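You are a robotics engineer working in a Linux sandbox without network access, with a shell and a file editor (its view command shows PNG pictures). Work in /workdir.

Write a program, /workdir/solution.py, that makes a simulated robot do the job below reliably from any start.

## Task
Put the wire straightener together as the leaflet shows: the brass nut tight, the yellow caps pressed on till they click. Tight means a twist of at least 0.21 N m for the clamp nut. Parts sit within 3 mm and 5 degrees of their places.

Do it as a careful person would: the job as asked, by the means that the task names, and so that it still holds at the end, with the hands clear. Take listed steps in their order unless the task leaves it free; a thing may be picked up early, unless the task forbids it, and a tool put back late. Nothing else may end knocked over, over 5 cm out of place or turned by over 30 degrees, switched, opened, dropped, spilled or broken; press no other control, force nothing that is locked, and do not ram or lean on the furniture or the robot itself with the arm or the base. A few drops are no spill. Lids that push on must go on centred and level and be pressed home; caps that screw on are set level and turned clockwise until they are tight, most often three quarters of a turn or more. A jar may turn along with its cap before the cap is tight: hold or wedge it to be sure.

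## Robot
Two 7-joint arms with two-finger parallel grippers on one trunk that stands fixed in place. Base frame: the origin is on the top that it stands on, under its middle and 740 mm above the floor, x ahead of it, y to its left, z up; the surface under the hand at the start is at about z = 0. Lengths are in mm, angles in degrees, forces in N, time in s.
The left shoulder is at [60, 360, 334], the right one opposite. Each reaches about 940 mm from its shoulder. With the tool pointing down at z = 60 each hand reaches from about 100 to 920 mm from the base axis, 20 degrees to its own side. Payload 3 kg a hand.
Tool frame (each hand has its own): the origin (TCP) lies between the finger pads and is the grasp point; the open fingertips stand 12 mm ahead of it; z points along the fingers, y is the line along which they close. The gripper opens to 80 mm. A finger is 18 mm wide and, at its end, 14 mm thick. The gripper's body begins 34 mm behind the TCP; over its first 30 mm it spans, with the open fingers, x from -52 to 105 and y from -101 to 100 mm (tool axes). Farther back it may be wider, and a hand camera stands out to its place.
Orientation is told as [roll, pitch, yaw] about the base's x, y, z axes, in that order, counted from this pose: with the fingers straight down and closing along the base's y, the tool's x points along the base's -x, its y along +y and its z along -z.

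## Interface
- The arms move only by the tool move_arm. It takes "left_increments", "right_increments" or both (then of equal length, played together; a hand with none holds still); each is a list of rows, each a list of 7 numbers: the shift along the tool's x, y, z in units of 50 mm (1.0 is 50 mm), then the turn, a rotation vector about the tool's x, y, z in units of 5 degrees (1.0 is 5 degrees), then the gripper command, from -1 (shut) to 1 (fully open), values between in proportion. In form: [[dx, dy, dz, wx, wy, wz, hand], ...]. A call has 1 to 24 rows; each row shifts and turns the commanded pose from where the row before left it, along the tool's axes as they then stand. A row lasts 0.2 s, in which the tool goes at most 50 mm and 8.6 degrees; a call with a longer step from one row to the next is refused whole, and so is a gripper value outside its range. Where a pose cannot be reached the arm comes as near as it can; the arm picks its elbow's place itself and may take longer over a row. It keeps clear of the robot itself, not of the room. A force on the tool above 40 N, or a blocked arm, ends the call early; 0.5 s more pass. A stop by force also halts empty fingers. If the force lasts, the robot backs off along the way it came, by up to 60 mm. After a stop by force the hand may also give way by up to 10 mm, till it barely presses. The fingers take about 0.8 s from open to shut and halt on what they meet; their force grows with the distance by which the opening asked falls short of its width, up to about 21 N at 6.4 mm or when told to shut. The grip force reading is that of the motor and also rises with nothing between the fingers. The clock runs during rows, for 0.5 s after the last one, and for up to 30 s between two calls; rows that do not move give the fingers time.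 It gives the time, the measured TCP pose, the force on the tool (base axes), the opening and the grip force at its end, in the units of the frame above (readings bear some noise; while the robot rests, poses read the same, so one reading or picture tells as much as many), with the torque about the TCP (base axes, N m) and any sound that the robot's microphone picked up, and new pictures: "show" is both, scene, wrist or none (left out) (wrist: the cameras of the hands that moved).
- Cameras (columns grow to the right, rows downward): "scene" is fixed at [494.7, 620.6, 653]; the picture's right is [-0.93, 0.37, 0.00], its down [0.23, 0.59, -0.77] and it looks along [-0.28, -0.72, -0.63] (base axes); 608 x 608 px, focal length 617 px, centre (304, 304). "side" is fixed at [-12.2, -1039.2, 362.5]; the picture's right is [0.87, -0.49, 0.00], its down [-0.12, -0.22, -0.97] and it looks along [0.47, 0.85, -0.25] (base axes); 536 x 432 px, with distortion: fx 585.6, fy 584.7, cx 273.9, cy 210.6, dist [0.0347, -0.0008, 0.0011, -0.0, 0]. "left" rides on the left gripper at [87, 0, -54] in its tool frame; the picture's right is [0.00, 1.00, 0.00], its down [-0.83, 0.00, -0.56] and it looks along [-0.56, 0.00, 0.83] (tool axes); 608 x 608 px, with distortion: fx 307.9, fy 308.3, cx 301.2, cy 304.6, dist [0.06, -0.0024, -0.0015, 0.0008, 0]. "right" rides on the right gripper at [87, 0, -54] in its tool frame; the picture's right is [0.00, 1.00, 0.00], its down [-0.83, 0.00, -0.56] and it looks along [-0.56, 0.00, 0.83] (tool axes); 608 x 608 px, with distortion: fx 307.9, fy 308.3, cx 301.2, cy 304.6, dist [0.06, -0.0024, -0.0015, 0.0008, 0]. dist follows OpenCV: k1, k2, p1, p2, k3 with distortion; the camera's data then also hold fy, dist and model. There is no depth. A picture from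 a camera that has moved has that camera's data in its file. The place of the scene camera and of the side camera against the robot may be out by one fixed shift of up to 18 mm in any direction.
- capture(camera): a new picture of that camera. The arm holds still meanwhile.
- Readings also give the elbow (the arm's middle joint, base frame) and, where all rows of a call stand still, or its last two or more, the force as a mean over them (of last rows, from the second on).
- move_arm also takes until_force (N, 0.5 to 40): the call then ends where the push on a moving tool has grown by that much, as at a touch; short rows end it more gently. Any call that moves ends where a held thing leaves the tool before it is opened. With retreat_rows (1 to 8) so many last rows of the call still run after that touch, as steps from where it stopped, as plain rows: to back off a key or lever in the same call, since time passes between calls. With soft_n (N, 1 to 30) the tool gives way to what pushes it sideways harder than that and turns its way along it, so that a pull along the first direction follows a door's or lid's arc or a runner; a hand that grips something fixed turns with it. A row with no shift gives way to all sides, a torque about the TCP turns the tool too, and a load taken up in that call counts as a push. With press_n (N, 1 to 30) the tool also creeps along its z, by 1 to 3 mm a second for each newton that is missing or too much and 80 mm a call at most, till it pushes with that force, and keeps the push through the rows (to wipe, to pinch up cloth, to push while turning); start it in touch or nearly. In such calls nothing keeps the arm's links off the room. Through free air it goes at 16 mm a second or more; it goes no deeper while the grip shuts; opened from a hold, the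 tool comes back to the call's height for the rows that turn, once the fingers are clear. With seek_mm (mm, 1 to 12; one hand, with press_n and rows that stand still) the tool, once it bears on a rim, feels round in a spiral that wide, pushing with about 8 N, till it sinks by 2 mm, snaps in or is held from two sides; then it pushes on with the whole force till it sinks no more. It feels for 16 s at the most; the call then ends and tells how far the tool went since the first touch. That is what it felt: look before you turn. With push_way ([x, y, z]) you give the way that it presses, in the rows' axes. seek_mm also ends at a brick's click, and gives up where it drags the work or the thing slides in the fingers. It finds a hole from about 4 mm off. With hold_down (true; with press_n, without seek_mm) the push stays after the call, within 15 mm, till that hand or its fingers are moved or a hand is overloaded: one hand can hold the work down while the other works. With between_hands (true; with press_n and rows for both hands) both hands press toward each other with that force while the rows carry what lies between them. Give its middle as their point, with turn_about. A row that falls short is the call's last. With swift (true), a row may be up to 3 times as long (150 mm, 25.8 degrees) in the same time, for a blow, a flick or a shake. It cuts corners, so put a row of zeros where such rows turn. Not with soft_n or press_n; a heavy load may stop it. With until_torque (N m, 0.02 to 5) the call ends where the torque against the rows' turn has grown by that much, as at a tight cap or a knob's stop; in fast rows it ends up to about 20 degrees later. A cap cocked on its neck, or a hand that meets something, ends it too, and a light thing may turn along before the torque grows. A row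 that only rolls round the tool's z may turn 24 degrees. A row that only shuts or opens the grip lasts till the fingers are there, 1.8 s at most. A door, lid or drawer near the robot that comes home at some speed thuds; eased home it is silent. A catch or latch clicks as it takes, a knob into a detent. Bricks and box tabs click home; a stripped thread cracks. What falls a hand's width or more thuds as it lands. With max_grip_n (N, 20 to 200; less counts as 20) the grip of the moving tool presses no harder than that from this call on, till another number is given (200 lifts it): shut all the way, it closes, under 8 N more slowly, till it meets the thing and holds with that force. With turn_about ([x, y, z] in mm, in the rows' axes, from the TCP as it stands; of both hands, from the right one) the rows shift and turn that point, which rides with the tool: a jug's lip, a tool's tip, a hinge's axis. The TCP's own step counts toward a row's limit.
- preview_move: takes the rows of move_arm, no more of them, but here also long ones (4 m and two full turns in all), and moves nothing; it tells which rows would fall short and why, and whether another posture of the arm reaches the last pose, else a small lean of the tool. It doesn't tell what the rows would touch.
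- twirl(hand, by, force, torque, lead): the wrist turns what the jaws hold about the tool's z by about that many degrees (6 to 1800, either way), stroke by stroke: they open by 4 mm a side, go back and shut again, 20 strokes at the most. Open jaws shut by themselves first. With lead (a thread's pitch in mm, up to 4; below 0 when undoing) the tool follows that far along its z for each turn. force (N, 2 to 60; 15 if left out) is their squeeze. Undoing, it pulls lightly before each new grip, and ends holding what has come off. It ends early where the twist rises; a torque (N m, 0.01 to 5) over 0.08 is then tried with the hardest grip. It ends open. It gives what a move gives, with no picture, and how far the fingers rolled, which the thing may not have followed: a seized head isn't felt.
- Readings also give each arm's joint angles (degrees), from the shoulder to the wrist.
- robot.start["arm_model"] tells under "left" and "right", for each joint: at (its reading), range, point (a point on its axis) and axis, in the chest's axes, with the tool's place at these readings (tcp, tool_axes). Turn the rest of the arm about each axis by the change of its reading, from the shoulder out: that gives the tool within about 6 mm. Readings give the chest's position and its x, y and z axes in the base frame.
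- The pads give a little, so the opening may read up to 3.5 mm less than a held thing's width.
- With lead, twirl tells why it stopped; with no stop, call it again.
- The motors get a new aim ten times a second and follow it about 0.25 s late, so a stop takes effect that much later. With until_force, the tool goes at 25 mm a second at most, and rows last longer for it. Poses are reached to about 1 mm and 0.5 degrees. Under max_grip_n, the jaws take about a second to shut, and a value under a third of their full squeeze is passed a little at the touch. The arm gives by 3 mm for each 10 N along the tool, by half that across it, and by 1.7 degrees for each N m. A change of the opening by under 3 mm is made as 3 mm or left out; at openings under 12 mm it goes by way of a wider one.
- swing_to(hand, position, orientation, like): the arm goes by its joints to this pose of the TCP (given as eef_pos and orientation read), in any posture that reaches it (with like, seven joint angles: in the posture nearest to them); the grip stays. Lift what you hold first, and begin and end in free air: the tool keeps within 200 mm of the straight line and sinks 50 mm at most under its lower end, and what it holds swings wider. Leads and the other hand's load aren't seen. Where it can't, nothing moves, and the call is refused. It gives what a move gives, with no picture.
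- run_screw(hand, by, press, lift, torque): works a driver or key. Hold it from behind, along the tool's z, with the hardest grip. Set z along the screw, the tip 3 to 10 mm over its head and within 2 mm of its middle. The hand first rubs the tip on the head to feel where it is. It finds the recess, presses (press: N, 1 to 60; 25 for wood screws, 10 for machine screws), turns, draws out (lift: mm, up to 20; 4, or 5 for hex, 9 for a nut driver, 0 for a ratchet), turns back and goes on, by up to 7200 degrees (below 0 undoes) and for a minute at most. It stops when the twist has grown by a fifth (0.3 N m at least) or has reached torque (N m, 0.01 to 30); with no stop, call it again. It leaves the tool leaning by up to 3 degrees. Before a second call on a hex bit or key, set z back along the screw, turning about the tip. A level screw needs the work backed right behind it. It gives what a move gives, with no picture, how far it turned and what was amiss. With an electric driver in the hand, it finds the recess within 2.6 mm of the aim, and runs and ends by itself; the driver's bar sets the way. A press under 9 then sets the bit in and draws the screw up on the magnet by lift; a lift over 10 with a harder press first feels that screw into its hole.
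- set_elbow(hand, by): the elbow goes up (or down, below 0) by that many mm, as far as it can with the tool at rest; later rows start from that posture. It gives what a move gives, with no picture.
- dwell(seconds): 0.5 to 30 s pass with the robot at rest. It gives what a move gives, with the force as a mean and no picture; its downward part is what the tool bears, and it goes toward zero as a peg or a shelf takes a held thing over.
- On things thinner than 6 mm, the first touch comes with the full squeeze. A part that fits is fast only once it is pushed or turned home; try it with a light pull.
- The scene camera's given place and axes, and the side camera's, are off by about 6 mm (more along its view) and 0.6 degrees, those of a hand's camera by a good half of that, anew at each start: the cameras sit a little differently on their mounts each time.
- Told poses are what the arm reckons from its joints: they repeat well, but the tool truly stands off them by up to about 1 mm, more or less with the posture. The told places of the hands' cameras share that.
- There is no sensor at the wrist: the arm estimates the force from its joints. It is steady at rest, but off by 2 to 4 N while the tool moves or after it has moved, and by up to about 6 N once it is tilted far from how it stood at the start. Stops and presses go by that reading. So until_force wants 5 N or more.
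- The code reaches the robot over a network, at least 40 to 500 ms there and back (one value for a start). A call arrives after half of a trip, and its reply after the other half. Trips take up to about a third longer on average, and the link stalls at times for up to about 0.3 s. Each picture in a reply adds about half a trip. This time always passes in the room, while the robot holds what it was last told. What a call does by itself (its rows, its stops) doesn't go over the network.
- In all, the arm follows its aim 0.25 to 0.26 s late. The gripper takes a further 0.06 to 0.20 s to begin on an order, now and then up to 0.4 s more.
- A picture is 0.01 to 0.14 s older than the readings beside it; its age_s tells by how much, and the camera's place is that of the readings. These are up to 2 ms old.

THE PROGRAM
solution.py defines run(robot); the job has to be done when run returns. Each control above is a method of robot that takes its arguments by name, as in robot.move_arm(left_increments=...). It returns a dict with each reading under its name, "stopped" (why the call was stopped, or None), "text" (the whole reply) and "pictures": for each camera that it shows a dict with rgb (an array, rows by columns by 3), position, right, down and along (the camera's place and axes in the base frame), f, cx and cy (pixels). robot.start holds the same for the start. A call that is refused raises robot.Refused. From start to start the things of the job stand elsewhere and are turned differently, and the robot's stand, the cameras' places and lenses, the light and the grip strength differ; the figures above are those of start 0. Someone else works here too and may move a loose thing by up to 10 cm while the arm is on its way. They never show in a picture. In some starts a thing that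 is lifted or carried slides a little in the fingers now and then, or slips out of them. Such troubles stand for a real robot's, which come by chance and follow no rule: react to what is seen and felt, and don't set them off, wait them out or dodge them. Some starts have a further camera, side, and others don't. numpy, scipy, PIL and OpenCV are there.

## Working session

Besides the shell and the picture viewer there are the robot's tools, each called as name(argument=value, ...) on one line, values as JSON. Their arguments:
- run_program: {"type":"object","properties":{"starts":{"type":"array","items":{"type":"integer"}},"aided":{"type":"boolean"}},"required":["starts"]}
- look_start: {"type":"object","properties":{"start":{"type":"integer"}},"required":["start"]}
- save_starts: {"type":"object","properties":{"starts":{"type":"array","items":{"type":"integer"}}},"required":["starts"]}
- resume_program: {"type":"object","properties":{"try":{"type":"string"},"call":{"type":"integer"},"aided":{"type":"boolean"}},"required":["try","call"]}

Start 0 reads:
clock: 0.0
left_eef_pos: [558.2, -44.0, 364.5]
left_orientation: [0.0, 0.0, 0.0]
left_wrist_force: [0.0, 0.0, 0.0]
left_torque: [0.0, 0.0, 0.0]
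left_gripper_width: 80.1
left_grip_force: 0.1
left_joint angles: [32.5, 15.4, 7.4, 93.5, -2.1, 71.3, 40.3]
left_elbow: [191.9, 263.1, 617.0]
right_eef_pos: [465.5, -484.5, 286.0]
right_orientation: [0.0, 0.0, 0.0]
right_wrist_force: [0.0, 0.0, 0.0]
right_torque: [0.0, 0.0, 0.0]
right_gripper_width: 80.1
right_grip_force: 0.1
right_joint angles: [-18.3, -18.0, 1.2, 145.4, 0.5, 52.6, -17.5]
right_elbow: [41.9, -351.9, 660.1]
chest position: [-0.1, -0.1, 333.9]
chest axes: [[1.0, 0.0, 0.0], [0.0, 1.0, 0.0], [0.0, 0.0, 1.0]]
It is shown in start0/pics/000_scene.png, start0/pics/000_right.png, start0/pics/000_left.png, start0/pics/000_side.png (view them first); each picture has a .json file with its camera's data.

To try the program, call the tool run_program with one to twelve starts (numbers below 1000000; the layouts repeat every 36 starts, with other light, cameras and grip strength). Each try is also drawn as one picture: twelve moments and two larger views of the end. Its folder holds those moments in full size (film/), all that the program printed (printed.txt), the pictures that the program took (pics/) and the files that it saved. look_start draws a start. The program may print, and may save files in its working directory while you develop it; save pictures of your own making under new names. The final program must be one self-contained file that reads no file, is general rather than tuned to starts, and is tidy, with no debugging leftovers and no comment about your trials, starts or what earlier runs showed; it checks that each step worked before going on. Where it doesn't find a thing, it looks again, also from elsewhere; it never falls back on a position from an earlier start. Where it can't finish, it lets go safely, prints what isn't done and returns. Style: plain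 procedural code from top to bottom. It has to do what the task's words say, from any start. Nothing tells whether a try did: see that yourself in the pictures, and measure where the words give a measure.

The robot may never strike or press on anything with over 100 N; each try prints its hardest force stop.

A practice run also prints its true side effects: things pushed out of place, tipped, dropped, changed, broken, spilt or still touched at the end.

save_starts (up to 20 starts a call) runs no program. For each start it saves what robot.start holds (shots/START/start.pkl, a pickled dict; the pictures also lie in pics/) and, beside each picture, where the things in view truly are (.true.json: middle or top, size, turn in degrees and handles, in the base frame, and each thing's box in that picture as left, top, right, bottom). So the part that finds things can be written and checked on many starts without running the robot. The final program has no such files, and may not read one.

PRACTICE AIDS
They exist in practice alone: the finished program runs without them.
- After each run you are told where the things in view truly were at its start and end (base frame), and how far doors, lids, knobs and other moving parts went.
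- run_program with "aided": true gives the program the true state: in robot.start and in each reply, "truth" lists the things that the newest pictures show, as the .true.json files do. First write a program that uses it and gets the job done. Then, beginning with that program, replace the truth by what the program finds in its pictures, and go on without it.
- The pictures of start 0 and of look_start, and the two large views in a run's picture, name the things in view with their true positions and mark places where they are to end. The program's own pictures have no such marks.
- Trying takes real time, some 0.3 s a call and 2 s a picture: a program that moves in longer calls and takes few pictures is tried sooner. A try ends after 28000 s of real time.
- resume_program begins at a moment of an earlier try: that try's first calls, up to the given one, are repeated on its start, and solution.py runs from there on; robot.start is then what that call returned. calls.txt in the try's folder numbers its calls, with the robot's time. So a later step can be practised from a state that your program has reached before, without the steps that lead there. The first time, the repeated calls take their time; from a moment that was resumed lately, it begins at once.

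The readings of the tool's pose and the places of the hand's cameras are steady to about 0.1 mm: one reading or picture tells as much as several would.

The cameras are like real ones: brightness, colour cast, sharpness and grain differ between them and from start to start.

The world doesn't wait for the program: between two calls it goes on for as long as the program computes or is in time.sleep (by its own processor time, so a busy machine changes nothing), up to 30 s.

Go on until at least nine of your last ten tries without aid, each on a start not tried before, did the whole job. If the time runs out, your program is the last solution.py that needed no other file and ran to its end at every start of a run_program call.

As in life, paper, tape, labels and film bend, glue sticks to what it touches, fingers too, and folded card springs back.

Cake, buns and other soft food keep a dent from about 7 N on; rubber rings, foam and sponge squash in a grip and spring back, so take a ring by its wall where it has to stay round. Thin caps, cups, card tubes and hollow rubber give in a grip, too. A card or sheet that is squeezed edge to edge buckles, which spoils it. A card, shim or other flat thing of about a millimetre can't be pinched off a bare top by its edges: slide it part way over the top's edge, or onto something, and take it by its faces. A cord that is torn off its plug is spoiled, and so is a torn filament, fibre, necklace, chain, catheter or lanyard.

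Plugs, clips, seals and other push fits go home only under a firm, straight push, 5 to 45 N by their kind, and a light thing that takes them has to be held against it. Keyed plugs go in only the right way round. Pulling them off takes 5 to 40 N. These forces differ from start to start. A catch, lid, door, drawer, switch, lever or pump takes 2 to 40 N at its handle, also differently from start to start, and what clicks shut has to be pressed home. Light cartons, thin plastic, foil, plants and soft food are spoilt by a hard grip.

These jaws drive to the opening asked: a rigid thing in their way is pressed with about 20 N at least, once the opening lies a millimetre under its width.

```bash
cd /workdir; ls -laR . | head -50; for f in start0/pics/*.json; do echo $f; cat $f; echo; done; nproc; free -g; python3 -V; pip list 2>/dev/null
```

```text
.:
total 16
drwxr-xr-x  4 agent agent 4096 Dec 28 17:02 .
drwxr-xr-x 22 root  root  4096 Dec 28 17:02 ..
drwxr-xr-x  2 agent agent 4096 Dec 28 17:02 pics
drwxr-xr-x  3 agent agent 4096 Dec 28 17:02 start0

./pics:
total 8
drwxr-xr-x 2 agent agent 4096 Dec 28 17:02 .
drwxr-xr-x 4 agent agent 4096 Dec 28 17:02 ..

./start0:
total 12
drwxr-xr-x 3 agent agent 4096 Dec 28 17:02 .
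drwxr-xr-x 4 agent agent 4096 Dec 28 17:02 ..
drwxr-xr-x 2 agent agent 4096 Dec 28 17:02 pics

./start0/pics:
total 2008
drwxr-xr-x 2 agent agent   4096 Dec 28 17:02 .
drwxr-xr-x 3 agent agent   4096 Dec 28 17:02 ..
-rw-r--r-- 1 agent agent    269 Jan  1  1970 000_left.json
-rw-r--r-- 1 agent agent 563995 Jan  1  1970 000_left.png
-rw-r--r-- 1 agent agent    271 Jan  1  1970 000_right.json
-rw-r--r-- 1 agent agent 554967 Jan  1  1970 000_right.png
-rw-r--r-- 1 agent agent    195 Jan  1  1970 000_scene.json
-rw-r--r-- 1 agent agent 530669 Jan  1  1970 000_scene.png
-rw-r--r-- 1 agent agent    273 Jan  1  1970 000_side.json
-rw-r--r-- 1 agent agent 373769 Jan  1  1970 000_side.png
start0/pics/000_left.json
{"position": [471.8, -43.5, 417.1], "right": [-0.0004, 1.0, -0.0016], "down": [0.826, 0.0013, 0.5636], "along": [0.5636, -0.0011, -0.826], "f": 307.9, "cx": 301.2, "cy": 304.6, "fy": 308.3, "dist": [0.06, -0.0024, -0.0015, 0.0008, 0], "model": "radial", "age_s": 0.088}
start0/pics/000_right.json
{"position": [378.7, -485.0, 338.7], "right": [-0.0001, 1.0, -0.0025], "down": [0.8255, 0.0014, 0.5643], "along": [0.5643, -0.002, -0.8255], "f": 307.9, "cx": 301.2, "cy": 304.6, "fy": 308.3, "dist": [0.06, -0.0024, -0.0015, 0.0008, 0], "model": "radial", "age_s": 0.101}
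start0/pics/000_scene.json
{"position": [494.7, 620.6, 653.0], "right": [-0.9301, 0.3673, 0.0], "down": [0.2332, 0.5904, -0.7727], "along": [-0.2838, -0.7186, -0.6348], "f": 616.6, "cx": 304.0, "cy": 304.0, "age_s": 0.114}
start0/pics/000_side.json
{"position": [-12.2, -1039.2, 362.5], "right": [0.8731, -0.4875, 0.0], "down": [-0.1214, -0.2175, -0.9685], "along": [0.4721, 0.8456, -0.2491], "f": 585.6, "cx": 273.9, "cy": 210.6, "fy": 584.7, "dist": [0.0347, -0.0008, 0.0011, -0.0, 0], "model": "radial", "age_s": 0.092}
2
               total        used        free      shared  buff/cache   available
Mem:               3           0           3           0           0           3
Swap:              0           0           0
Python 3.13.15
```

View /workdir/start0/pics/000_scene.png

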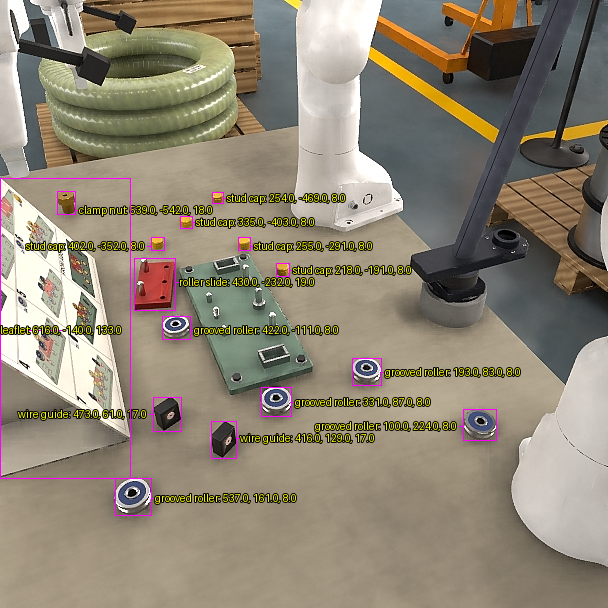

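View /workdir/start0/pics/000_right.png

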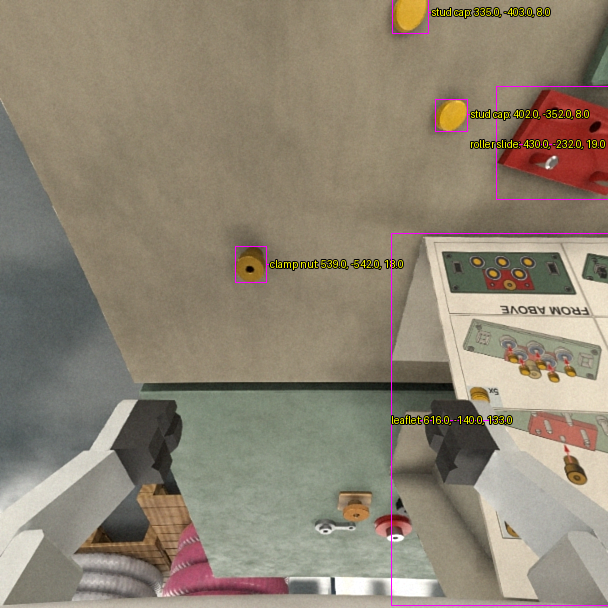

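View /workdir/start0/pics/000_left.png

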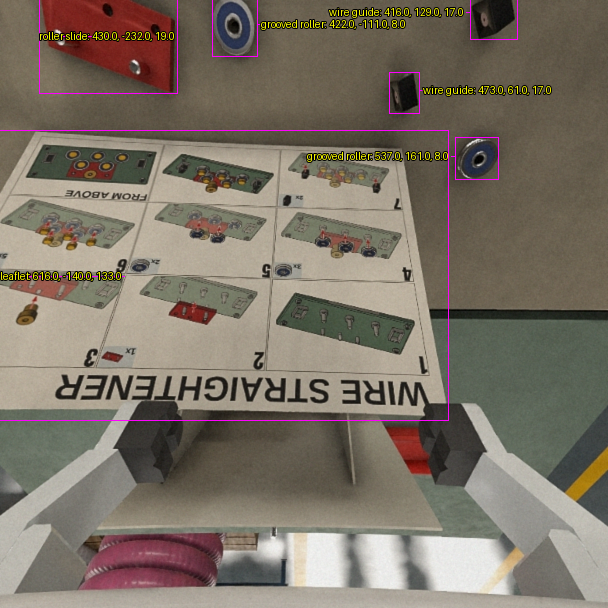

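View /workdir/start0/pics/000_side.png

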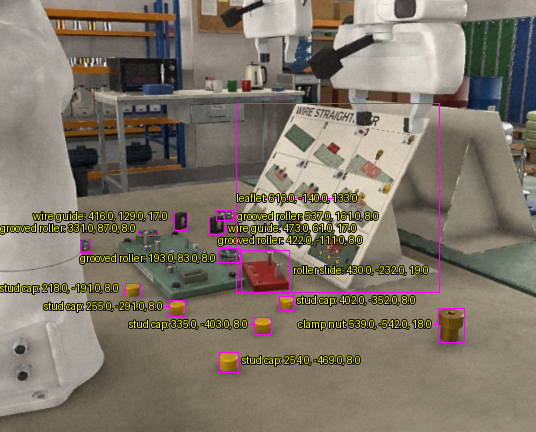

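save_starts(starts=[0,1,2,3,4,5,6,7,8,9,10,11,12,13,14,15,16,17,18,19])

```text
shots/0: start.pkl, pics/000_scene.true.json, pics/000_right.true.json, pics/000_left.true.json, pics/000_side.true.json
shots/1: start.pkl, pics/000_scene.true.json, pics/000_right.true.json, pics/000_left.true.json, pics/000_side.true.json
shots/2: start.pkl, pics/000_scene.true.json, pics/000_right.true.json, pics/000_left.true.json, pics/000_side.true.json
shots/3: start.pkl, pics/000_scene.true.json, pics/000_right.true.json, pics/000_left.true.json, pics/000_side.true.json
shots/4: start.pkl, pics/000_scene.true.json, pics/000_right.true.json, pics/000_left.true.json, pics/000_side.true.json
shots/5: start.pkl, pics/000_scene.true.json, pics/000_right.true.json, pics/000_left.true.json, pics/000_side.true.json
shots/6: start.pkl, pics/000_scene.true.json, pics/000_right.true.json, pics/000_left.true.json, pics/000_side.true.json
shots/7: start.pkl, pics/000_scene.true.json, pics/000_right.true.json, pics/000_left.true.json, pics/000_side.true.json
shots/8: start.pkl, pics/000_scene.true.json, pics/000_right.true.json, pics/000_left.true.json, pics/000_side.true.json
shots/9: start.pkl, pics/000_scene.true.json, pics/000_right.true.json, pics/000_left.true.json, pics/000_side.true.json
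shots/10: start.pkl, pics/000_scene.true.json, pics/000_right.true.json, pics/000_left.true.json, pics/000_side.true.json
shots/11: start.pkl, pics/000_scene.true.json, pics/000_right.true.json, pics/000_left.true.json, pics/000_side.true.json
shots/12: start.pkl, pics/000_scene.true.json, pics/000_right.true.json, pics/000_left.true.json, pics/000_side.true.json
shots/13: start.pkl, pics/000_scene.true.json, pics/000_right.true.json, pics/000_left.true.json, pics/000_side.true.json
shots/14: start.pkl, pics/000_scene.true.json, pics/000_right.true.json, pics/000_left.true.json, pics/000_side.true.json
shots/15: start.pkl, pics/000_scene.true.json, pics/000_right.true.json, pics/000_left.true.json, pics/000_side.true.json
shots/16: start.pkl, pics/000_scene.true.json, pics/000_right.true.json, pics/000_left.true.json, pics/000_side.true.json
shots/17: start.pkl, pics/000_scene.true.json, pics/000_right.true.json, pics/000_left.true.json, pics/000_side.true.json
shots/18: start.pkl, pics/000_scene.true.json, pics/000_right.true.json, pics/000_left.true.json, pics/000_side.true.json
shots/19: start.pkl, pics/000_scene.true.json, pics/000_right.true.json, pics/000_left.true.json, pics/000_side.true.json
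```

save_starts(starts=[20,21,22,23,24,25,26,27,28,29,30,31,32,33,34,35])

```text
shots/20: start.pkl, pics/000_scene.true.json, pics/000_right.true.json, pics/000_left.true.json, pics/000_side.true.json
shots/21: start.pkl, pics/000_scene.true.json, pics/000_right.true.json, pics/000_left.true.json, pics/000_side.true.json
shots/22: start.pkl, pics/000_scene.true.json, pics/000_right.true.json, pics/000_left.true.json, pics/000_side.true.json
shots/23: start.pkl, pics/000_scene.true.json, pics/000_right.true.json, pics/000_left.true.json, pics/000_side.true.json
shots/24: start.pkl, pics/000_scene.true.json, pics/000_right.true.json, pics/000_left.true.json, pics/000_side.true.json
shots/25: start.pkl, pics/000_scene.true.json, pics/000_right.true.json, pics/000_left.true.json, pics/000_side.true.json
shots/26: start.pkl, pics/000_scene.true.json, pics/000_right.true.json, pics/000_left.true.json, pics/000_side.true.json
shots/27: start.pkl, pics/000_scene.true.json, pics/000_right.true.json, pics/000_left.true.json, pics/000_side.true.json
shots/28: start.pkl, pics/000_scene.true.json, pics/000_right.true.json, pics/000_left.true.json, pics/000_side.true.json
shots/29: start.pkl, pics/000_scene.true.json, pics/000_right.true.json, pics/000_left.true.json, pics/000_side.true.json
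shots/30: start.pkl, pics/000_scene.true.json, pics/000_right.true.json, pics/000_left.true.json, pics/000_side.true.json
shots/31: start.pkl, pics/000_scene.true.json, pics/000_right.true.json, pics/000_left.true.json, pics/000_side.true.json
shots/32: start.pkl, pics/000_scene.true.json, pics/000_right.true.json, pics/000_left.true.json, pics/000_side.true.json
shots/33: start.pkl, pics/000_scene.true.json, pics/000_right.true.json, pics/000_left.true.json, pics/000_side.true.json
shots/34: start.pkl, pics/000_scene.true.json, pics/000_right.true.json, pics/000_left.true.json, pics/000_side.true.json
shots/35: start.pkl, pics/000_scene.true.json, pics/000_right.true.json, pics/000_left.true.json, pics/000_side.true.json
```

```bash
cd /workdir; ls -R shots/0; for f in shots/0/pics/*.true.json; do echo $f; cat $f; echo; done; python3 -c "
import pickle,numpy as np
s=pickle.load(open('shots/0/start.pkl','rb'))
for k,v in s.items():
    if k=='pictures':
        for c,p in v.items(): print(c,{a:(b.shape if a=='rgb' else b) for a,b in p.items()})
    else: print(k,repr(v))
import cv2,scipy,PIL; print(cv2.__version__,scipy.__version__,np.__version__)
"
```

```text
shots/0:
pics
start.pkl

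shots/0/pics:
000_left.json
000_left.png
000_left.true.json
000_right.json
000_right.png
000_right.true.json
000_scene.json
000_scene.png
000_scene.true.json
000_side.json
000_side.png
000_side.true.json
shots/0/pics/000_left.true.json
{"time_s": 0.0, "things": [{"name": "roller slide", "centre": [430.0, -232.0, 19.0], "size": [112.0, 58.0, 37.0], "yaw": 74.0, "tilt": 0, "foot_top_z": [0.0, 37.0], "box": [39, -15, 177, 93]}, {"name": "grooved roller", "centre": [537.0, 161.0, 8.0], "size": [40.0, 40.0, 16.0], "yaw": 81.0, "tilt": 0, "foot_top_z": [0.0, 16.0], "box": [455, 137, 498, 179]}, {"name": "grooved roller", "centre": [331.0, 87.0, 8.0], "size": [40.0, 40.0, 16.0], "yaw": 162.0, "tilt": 0, "foot_top_z": [0.0, 16.0]}, {"name": "grooved roller", "centre": [193.0, 83.0, 8.0], "size": [40.0, 40.0, 16.0], "yaw": 0.0, "tilt": 0, "foot_top_z": [0.0, 16.0]}, {"name": "grooved roller", "centre": [422.0, -111.0, 8.0], "size": [40.0, 40.0, 16.0], "yaw": -137.0, "tilt": 0, "foot_top_z": [0.0, 16.0], "box": [212, -5, 257, 56]}, {"name": "grooved roller", "centre": [100.0, 224.0, 8.0], "size": [40.0, 40.0, 16.0], "yaw": 165.0, "tilt": 0, "foot_top_z": [0.0, 16.0]}, {"name": "wire guide", "centre": [473.0, 61.0, 17.0], "size": [16.0, 28.0, 34.0], "yaw": 113.0, "tilt": 0, "foot_top_z": [0.0, 34.0], "box": [389, 72, 419, 113]}, {"name": "wire guide", "centre": [416.0, 129.0, 17.0], "size": [16.0, 28.0, 34.0], "yaw": -56.0, "tilt": 0, "foot_top_z": [0.0, 34.0], "box": [470, -12, 517, 39]}, {"name": "clamp nut", "centre": [539.0, -542.0, 18.0], "size": [31.0, 31.0, 36.0], "yaw": 120.0, "tilt": 0, "foot_top_z": [0.0, 36.0]}, {"name": "stud cap", "centre": [255.0, -291.0, 8.0], "size": [22.0, 22.0, 15.0], "yaw": 123.0, "tilt": 0, "foot_top_z": [0.0, 15.0]}, {"name": "stud cap", "centre":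 [254.0, -469.0, 8.0], "size": [22.0, 22.0, 15.0], "yaw": -88.0, "tilt": 0, "foot_top_z": [0.0, 15.0]}, {"name": "stud cap", "centre": [402.0, -352.0, 8.0], "size": [22.0, 22.0, 15.0], "yaw": -22.0, "tilt": 0, "foot_top_z": [0.0, 15.0]}, {"name": "stud cap", "centre": [335.0, -403.0, 8.0], "size": [22.0, 22.0, 15.0], "yaw": 162.0, "tilt": 0, "foot_top_z": [0.0, 15.0]}, {"name": "stud cap", "centre": [218.0, -191.0, 8.0], "size": [22.0, 22.0, 15.0], "yaw": 41.0, "tilt": 0, "foot_top_z": [0.0, 15.0]}, {"name": "leaflet", "centre": [616.0, -140.0, 133.0], "size": [420.0, 193.0, 265.0], "yaw": -91.0, "tilt": 0, "foot_top_z": [0.0, 265.0], "box": [-11, 130, 448, 420]}]}
shots/0/pics/000_right.true.json
{"time_s": 0.0, "things": [{"name": "roller slide", "centre": [430.0, -232.0, 19.0], "size": [112.0, 58.0, 37.0], "yaw": 74.0, "tilt": 0, "foot_top_z": [0.0, 37.0], "box": [496, 86, 617, 199]}, {"name": "grooved roller", "centre": [537.0, 161.0, 8.0], "size": [40.0, 40.0, 16.0], "yaw": 81.0, "tilt": 0, "foot_top_z": [0.0, 16.0]}, {"name": "grooved roller", "centre": [331.0, 87.0, 8.0], "size": [40.0, 40.0, 16.0], "yaw": 162.0, "tilt": 0, "foot_top_z": [0.0, 16.0]}, {"name": "grooved roller", "centre": [193.0, 83.0, 8.0], "size": [40.0, 40.0, 16.0], "yaw": 0.0, "tilt": 0, "foot_top_z": [0.0, 16.0]}, {"name": "grooved roller", "centre": [422.0, -111.0, 8.0], "size": [40.0, 40.0, 16.0], "yaw": -137.0, "tilt": 0, "foot_top_z": [0.0, 16.0]}, {"name": "grooved roller", "centre": [100.0, 224.0, 8.0], "size": [40.0, 40.0, 16.0], "yaw": 165.0, "tilt": 0, "foot_top_z": [0.0, 16.0]}, {"name": "wire guide", "centre": [473.0, 61.0, 17.0], "size": [16.0, 28.0, 34.0], "yaw": 113.0, "tilt": 0, "foot_top_z": [0.0, 34.0]}, {"name": "wire guide", "centre": [416.0, 129.0, 17.0], "size": [16.0, 28.0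, 34.0], "yaw": -56.0, "tilt": 0, "foot_top_z": [0.0, 34.0]}, {"name": "clamp nut", "centre": [539.0, -542.0, 18.0], "size": [31.0, 31.0, 36.0], "yaw": 120.0, "tilt": 0, "foot_top_z": [0.0, 36.0], "box": [235, 246, 266, 282]}, {"name": "stud cap", "centre": [255.0, -291.0, 8.0], "size": [22.0, 22.0, 15.0], "yaw": 123.0, "tilt": 0, "foot_top_z": [0.0, 15.0]}, {"name": "stud cap", "centre": [254.0, -469.0, 8.0], "size": [22.0, 22.0, 15.0], "yaw": -88.0, "tilt": 0, "foot_top_z": [0.0, 15.0]}, {"name": "stud cap", "centre": [402.0, -352.0, 8.0], "size": [22.0, 22.0, 15.0], "yaw": -22.0, "tilt": 0, "foot_top_z": [0.0, 15.0], "box": [435, 99, 467, 131]}, {"name": "stud cap", "centre": [335.0, -403.0, 8.0], "size": [22.0, 22.0, 15.0], "yaw": 162.0, "tilt": 0, "foot_top_z": [0.0, 15.0], "box": [392, -8, 428, 33]}, {"name": "stud cap", "centre": [218.0, -191.0, 8.0], "size": [22.0, 22.0, 15.0], "yaw": 41.0, "tilt": 0, "foot_top_z": [0.0, 15.0]}, {"name": "leaflet", "centre": [616.0, -140.0, 133.0], "size": [420.0, 193.0, 265.0], "yaw": -91.0, "tilt": 0, "foot_top_z": [0.0, 265.0], "box": [391, 233, 622, 605]}]}
shots/0/pics/000_scene.true.json
{"time_s": 0.0, "things": [{"name": "roller slide", "centre": [430.0, -232.0, 19.0], "size": [112.0, 58.0, 37.0], "yaw": 74.0, "tilt": 0, "foot_top_z": [0.0, 37.0], "box": [134, 258, 175, 310]}, {"name": "grooved roller", "centre": [537.0, 161.0, 8.0], "size": [40.0, 40.0, 16.0], "yaw": 81.0, "tilt": 0, "foot_top_z": [0.0, 16.0], "box": [115, 478, 151, 515]}, {"name": "grooved roller", "centre": [331.0, 87.0, 8.0], "size": [40.0, 40.0, 16.0], "yaw": 162.0, "tilt": 0, "foot_top_z": [0.0, 16.0], "box": [261, 387, 291, 416]}, {"name": "grooved roller", "centre": [193.0, 83.0, 8.0], "size": [40.0, 40.0, 16.0], "yaw": 0.0, "tilt": 0, "foot_top_z":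 [0.0, 16.0], "box": [352, 358, 381, 385]}, {"name": "grooved roller", "centre": [422.0, -111.0, 8.0], "size": [40.0, 40.0, 16.0], "yaw": -137.0, "tilt": 0, "foot_top_z": [0.0, 16.0], "box": [162, 316, 190, 339]}, {"name": "grooved roller", "centre": [100.0, 224.0, 8.0], "size": [40.0, 40.0, 16.0], "yaw": 165.0, "tilt": 0, "foot_top_z": [0.0, 16.0], "box": [463, 409, 496, 440]}, {"name": "wire guide", "centre": [473.0, 61.0, 17.0], "size": [16.0, 28.0, 34.0], "yaw": 113.0, "tilt": 0, "foot_top_z": [0.0, 34.0], "box": [153, 397, 181, 431]}, {"name": "wire guide", "centre": [416.0, 129.0, 17.0], "size": [16.0, 28.0, 34.0], "yaw": -56.0, "tilt": 0, "foot_top_z": [0.0, 34.0], "box": [211, 421, 236, 458]}, {"name": "clamp nut", "centre": [539.0, -542.0, 18.0], "size": [31.0, 31.0, 36.0], "yaw": 120.0, "tilt": 0, "foot_top_z": [0.0, 36.0], "box": [57, 191, 75, 214]}, {"name": "stud cap", "centre": [255.0, -291.0, 8.0], "size": [22.0, 22.0, 15.0], "yaw": 123.0, "tilt": 0, "foot_top_z": [0.0, 15.0], "box": [238, 237, 250, 250]}, {"name": "stud cap", "centre": [254.0, -469.0, 8.0], "size": [22.0, 22.0, 15.0], "yaw": -88.0, "tilt": 0, "foot_top_z": [0.0, 15.0], "box": [212, 192, 223, 203]}, {"name": "stud cap", "centre": [402.0, -352.0, 8.0], "size": [22.0, 22.0, 15.0], "yaw": -22.0, "tilt": 0, "foot_top_z": [0.0, 15.0], "box": [151, 237, 164, 250]}, {"name": "stud cap", "centre": [335.0, -403.0, 8.0], "size": [22.0, 22.0, 15.0], "yaw": 162.0, "tilt": 0, "foot_top_z": [0.0, 15.0], "box": [180, 216, 192, 228]}, {"name": "stud cap", "centre": [218.0, -191.0, 8.0], "size": [22.0, 22.0, 15.0], "yaw": 41.0, "tilt": 0, "foot_top_z": [0.0, 15.0], "box": [276, 263, 289, 276]}, {"name": "leaflet", "centre": [616.0, -140.0, 133.0], "size": [420.0, 193.0, 265.0], "yaw": -91.0, "tilt": 0, "foot_top_z":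 [0.0, 265.0], "box": [0, 178, 130, 478]}]}
shots/0/pics/000_side.true.json
{"time_s": 0.0, "things": [{"name": "roller slide", "centre": [430.0, -232.0, 19.0], "size": [112.0, 58.0, 37.0], "yaw": 74.0, "tilt": 0, "foot_top_z": [0.0, 37.0], "box": [241, 250, 289, 293]}, {"name": "grooved roller", "centre": [537.0, 161.0, 8.0], "size": [40.0, 40.0, 16.0], "yaw": 81.0, "tilt": 0, "foot_top_z": [0.0, 16.0], "box": [216, 210, 233, 220]}, {"name": "grooved roller", "centre": [331.0, 87.0, 8.0], "size": [40.0, 40.0, 16.0], "yaw": 162.0, "tilt": 0, "foot_top_z": [0.0, 16.0], "box": [138, 229, 158, 235]}, {"name": "grooved roller", "centre": [193.0, 83.0, 8.0], "size": [40.0, 40.0, 16.0], "yaw": 0.0, "tilt": 0, "foot_top_z": [0.0, 16.0], "box": [80, 239, 91, 252]}, {"name": "grooved roller", "centre": [422.0, -111.0, 8.0], "size": [40.0, 40.0, 16.0], "yaw": -137.0, "tilt": 0, "foot_top_z": [0.0, 16.0], "box": [218, 248, 240, 262]}, {"name": "grooved roller", "centre": [100.0, 224.0, 8.0], "size": [40.0, 40.0, 16.0], "yaw": 165.0, "tilt": 0, "foot_top_z": [0.0, 16.0]}, {"name": "wire guide", "centre": [473.0, 61.0, 17.0], "size": [16.0, 28.0, 34.0], "yaw": 113.0, "tilt": 0, "foot_top_z": [0.0, 34.0], "box": [209, 215, 224, 234]}, {"name": "wire guide", "centre": [416.0, 129.0, 17.0], "size": [16.0, 28.0, 34.0], "yaw": -56.0, "tilt": 0, "foot_top_z": [0.0, 34.0], "box": [174, 211, 187, 230]}, {"name": "clamp nut", "centre": [539.0, -542.0, 18.0], "size": [31.0, 31.0, 36.0], "yaw": 120.0, "tilt": 0, "foot_top_z": [0.0, 36.0], "box": [438, 308, 464, 342]}, {"name": "stud cap", "centre": [255.0, -291.0, 8.0], "size": [22.0, 22.0, 15.0], "yaw": 123.0, "tilt": 0, "foot_top_z": [0.0, 15.0], "box": [169, 300, 185, 316]}, {"name": "stud cap", "centre": [254.0, -469.0, 8.0], "size": [22.0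, 22.0, 15.0], "yaw": -88.0, "tilt": 0, "foot_top_z": [0.0, 15.0], "box": [219, 352, 238, 372]}, {"name": "stud cap", "centre": [402.0, -352.0, 8.0], "size": [22.0, 22.0, 15.0], "yaw": -22.0, "tilt": 0, "foot_top_z": [0.0, 15.0], "box": [279, 296, 293, 310]}, {"name": "stud cap", "centre": [335.0, -403.0, 8.0], "size": [22.0, 22.0, 15.0], "yaw": 162.0, "tilt": 0, "foot_top_z": [0.0, 15.0], "box": [254, 317, 271, 334]}, {"name": "stud cap", "centre": [218.0, -191.0, 8.0], "size": [22.0, 22.0, 15.0], "yaw": 41.0, "tilt": 0, "foot_top_z": [0.0, 15.0], "box": [125, 283, 140, 297]}, {"name": "leaflet", "centre": [616.0, -140.0, 133.0], "size": [420.0, 193.0, 265.0], "yaw": -91.0, "tilt": 0, "foot_top_z": [0.0, 265.0], "box": [236, 103, 439, 292]}]}
stopped None
text 'clock: 0.0\nleft_eef_pos: [558.2, -44.0, 364.5]\nleft_orientation: [0.0, 0.0, 0.0]\nleft_wrist_force: [0.0, 0.0, 0.0]\nleft_torque: [0.0, 0.0, 0.0]\nleft_gripper_width: 80.1\nleft_grip_force: 0.1\nleft_joint angles: [32.5, 15.4, 7.4, 93.5, -2.1, 71.3, 40.3]\nleft_elbow: [191.9, 263.1, 617.0]\nright_eef_pos: [465.5, -484.5, 286.0]\nright_orientation: [0.0, 0.0, 0.0]\nright_wrist_force: [0.0, 0.0, 0.0]\nright_torque: [0.0, 0.0, 0.0]\nright_gripper_width: 80.1\nright_grip_force: 0.1\nright_joint angles: [-18.3, -18.0, 1.2, 145.4, 0.5, 52.6, -17.5]\nright_elbow: [41.9, -351.9, 660.1]\nchest position: [-0.1, -0.1, 333.9]\nchest axes: [[1.0, 0.0, 0.0], [0.0, 1.0, 0.0], [0.0, 0.0, 1.0]]'
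clock 0.0
left_eef_pos [558.2, -44.0, 364.5]
left_orientation [0.0, 0.0, 0.0]
left_wrist_force [0.0, 0.0, 0.0]
left_torque [0.0, 0.0, 0.0]
left_gripper_width 80.1
left_grip_force 0.1
left_joint angles [32.5, 15.4, 7.4, 93.5, -2.1, 71.3, 40.3]
left_elbow [191.9, 263.1, 617.0]
right_eef_pos [465.5, -484.5, 286.0]
right_orientation [0.0, 0.0, 0.0]
right_wrist_force [0.0, 0.0, 0.0]
right_torque [0.0, 0.0, 0.0]
right_gripper_width 80.1
right_grip_force 0.1
right_joint angles [-18.3, -18.0, 1.2, 145.4, 0.5, 52.6, -17.5]
right_elbow [41.9, -351.9, 660.1]
chest position [-0.1, -0.1, 333.9]
chest axes [[1.0, 0.0, 0.0], [0.0, 1.0, 0.0], [0.0, 0.0, 1.0]]
scene {'position': array([494.7, 620.6, 653. ]), 'right': array([-0.9301,  0.3673,  0.    ]), 'down': array([ 0.2332,  0.5904, -0.7727]), 'along': array([-0.2838, -0.7186, -0.6348]), 'f': 616.6, 'cx': 304.0, 'cy': 304.0, 'age_s': 0.114, 'rgb': (608, 608, 3)}
right {'position': array([ 378.7, -485. ,  338.7]), 'right': array([-1.0e-04,  1.0e+00, -2.5e-03]), 'down': array([0.8255, 0.0014, 0.5643]), 'along': array([ 0.5643, -0.002 , -0.8255]), 'f': 307.9, 'cx': 301.2, 'cy': 304.6, 'fy': 308.3, 'dist': array([ 0.06  , -0.0024, -0.0015,  0.0008,  0.    ]), 'model': 'radial', 'age_s': 0.101, 'rgb': (608, 608, 3)}
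left {'position': array([471.8, -43.5, 417.1]), 'right': array([-4.0e-04,  1.0e+00, -1.6e-03]), 'down': array([0.826 , 0.0013, 0.5636]), 'along': array([ 0.5636, -0.0011, -0.826 ]), 'f': 307.9, 'cx': 301.2, 'cy': 304.6, 'fy': 308.3, 'dist': array([ 0.06  , -0.0024, -0.0015,  0.0008,  0.    ]), 'model': 'radial', 'age_s': 0.088, 'rgb': (608, 608, 3)}
side {'position': array([  -12.2, -1039.2,   362.5]), 'right': array([ 0.8731, -0.4875,  0.    ]), 'down': array([-0.1214, -0.2175, -0.9685]), 'along': array([ 0.4721,  0.8456, -0.2491]), 'f': 585.6, 'cx': 273.9, 'cy': 210.6, 'fy': 584.7, 'dist': array([ 0.0347, -0.0008,  0.0011, -0.    ,  0.    ]), 'model': 'radial', 'age_s': 0.092, 'rgb': (432, 536, 3)}
arm_model {'left': {'at': [32.49, 15.43, 7.45, 93.45, -2.08, 71.26, 40.35], 'range': [[-164.0, 164.0], [-99.0, 99.0], [-164.0, 164.0], [6.0, 174.0], [-164.0, 164.0], [-33.0, 179.0], [-209.0, 119.0]], 'point': [[60.0, 360.0, 0.0], [60.0, 360.0, 0.0], [130.9, 314.8, 304.6], [191.7, 263.5, 282.9], [491.0, 13.2, 237.5], [491.0, 13.2, 237.5], [558.0, -43.8, 130.5]], 'axis': [[0.0, 0.0, -1.0], [0.5372, 0.8435, 0.0], [-0.2244, 0.1429, -0.964], [0.638, 0.7693, -0.0345], [-0.7218, 0.613, 0.3214], [0.6473, 0.7622, -0.0001], [0.0001, 0.0, 1.0]], 'slides': [False, False, False, False, False, False, False], 'tcp': [558.0, -43.8, 30.5], 'tool_axes': [[-1.0, -0.0001, 0.0001], [-0.0001, 1.0, 0.0], [-0.0001, 0.0, -1.0]]}, 'right': {'at': [-18.35, -18.04, 1.22, 145.36, 0.47, 52.63, -17.46], 'range': [[-164.0, 164.0], [-99.0, 99.0], [-164.0, 164.0], [6.0, 174.0], [-164.0, 164.0], [-33.0, 179.0], [-209.0, 119.0]], 'point': [[60.0, -360.0, 0.0], [60.0, -360.0, 0.0], [-32.9, -329.2, 300.5], [42.1, -352.2, 326.0], [381.3, -458.3, 158.8], [381.3, -458.3, 158.8], [465.3, -484.7, 51.9]], 'axis': [[0.0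, 0.0, 1.0], [0.3148, 0.9492, 0.0], [-0.2939, 0.0975, 0.9509], [0.2954, 0.9554, -0.0066], [0.7585, -0.2387, -0.6064], [0.3001, 0.9539, -0.0001], [0.0007, -0.0004, -1.0]], 'slides': [False, False, False, False, False, False, False], 'tcp': [465.4, -484.7, -48.1], 'tool_axes': [[-1.0, 0.0001, -0.0007], [0.0001, 1.0, -0.0004], [0.0007, -0.0004, -1.0]]}}
4.12.0 1.16.1 2.3.5
```

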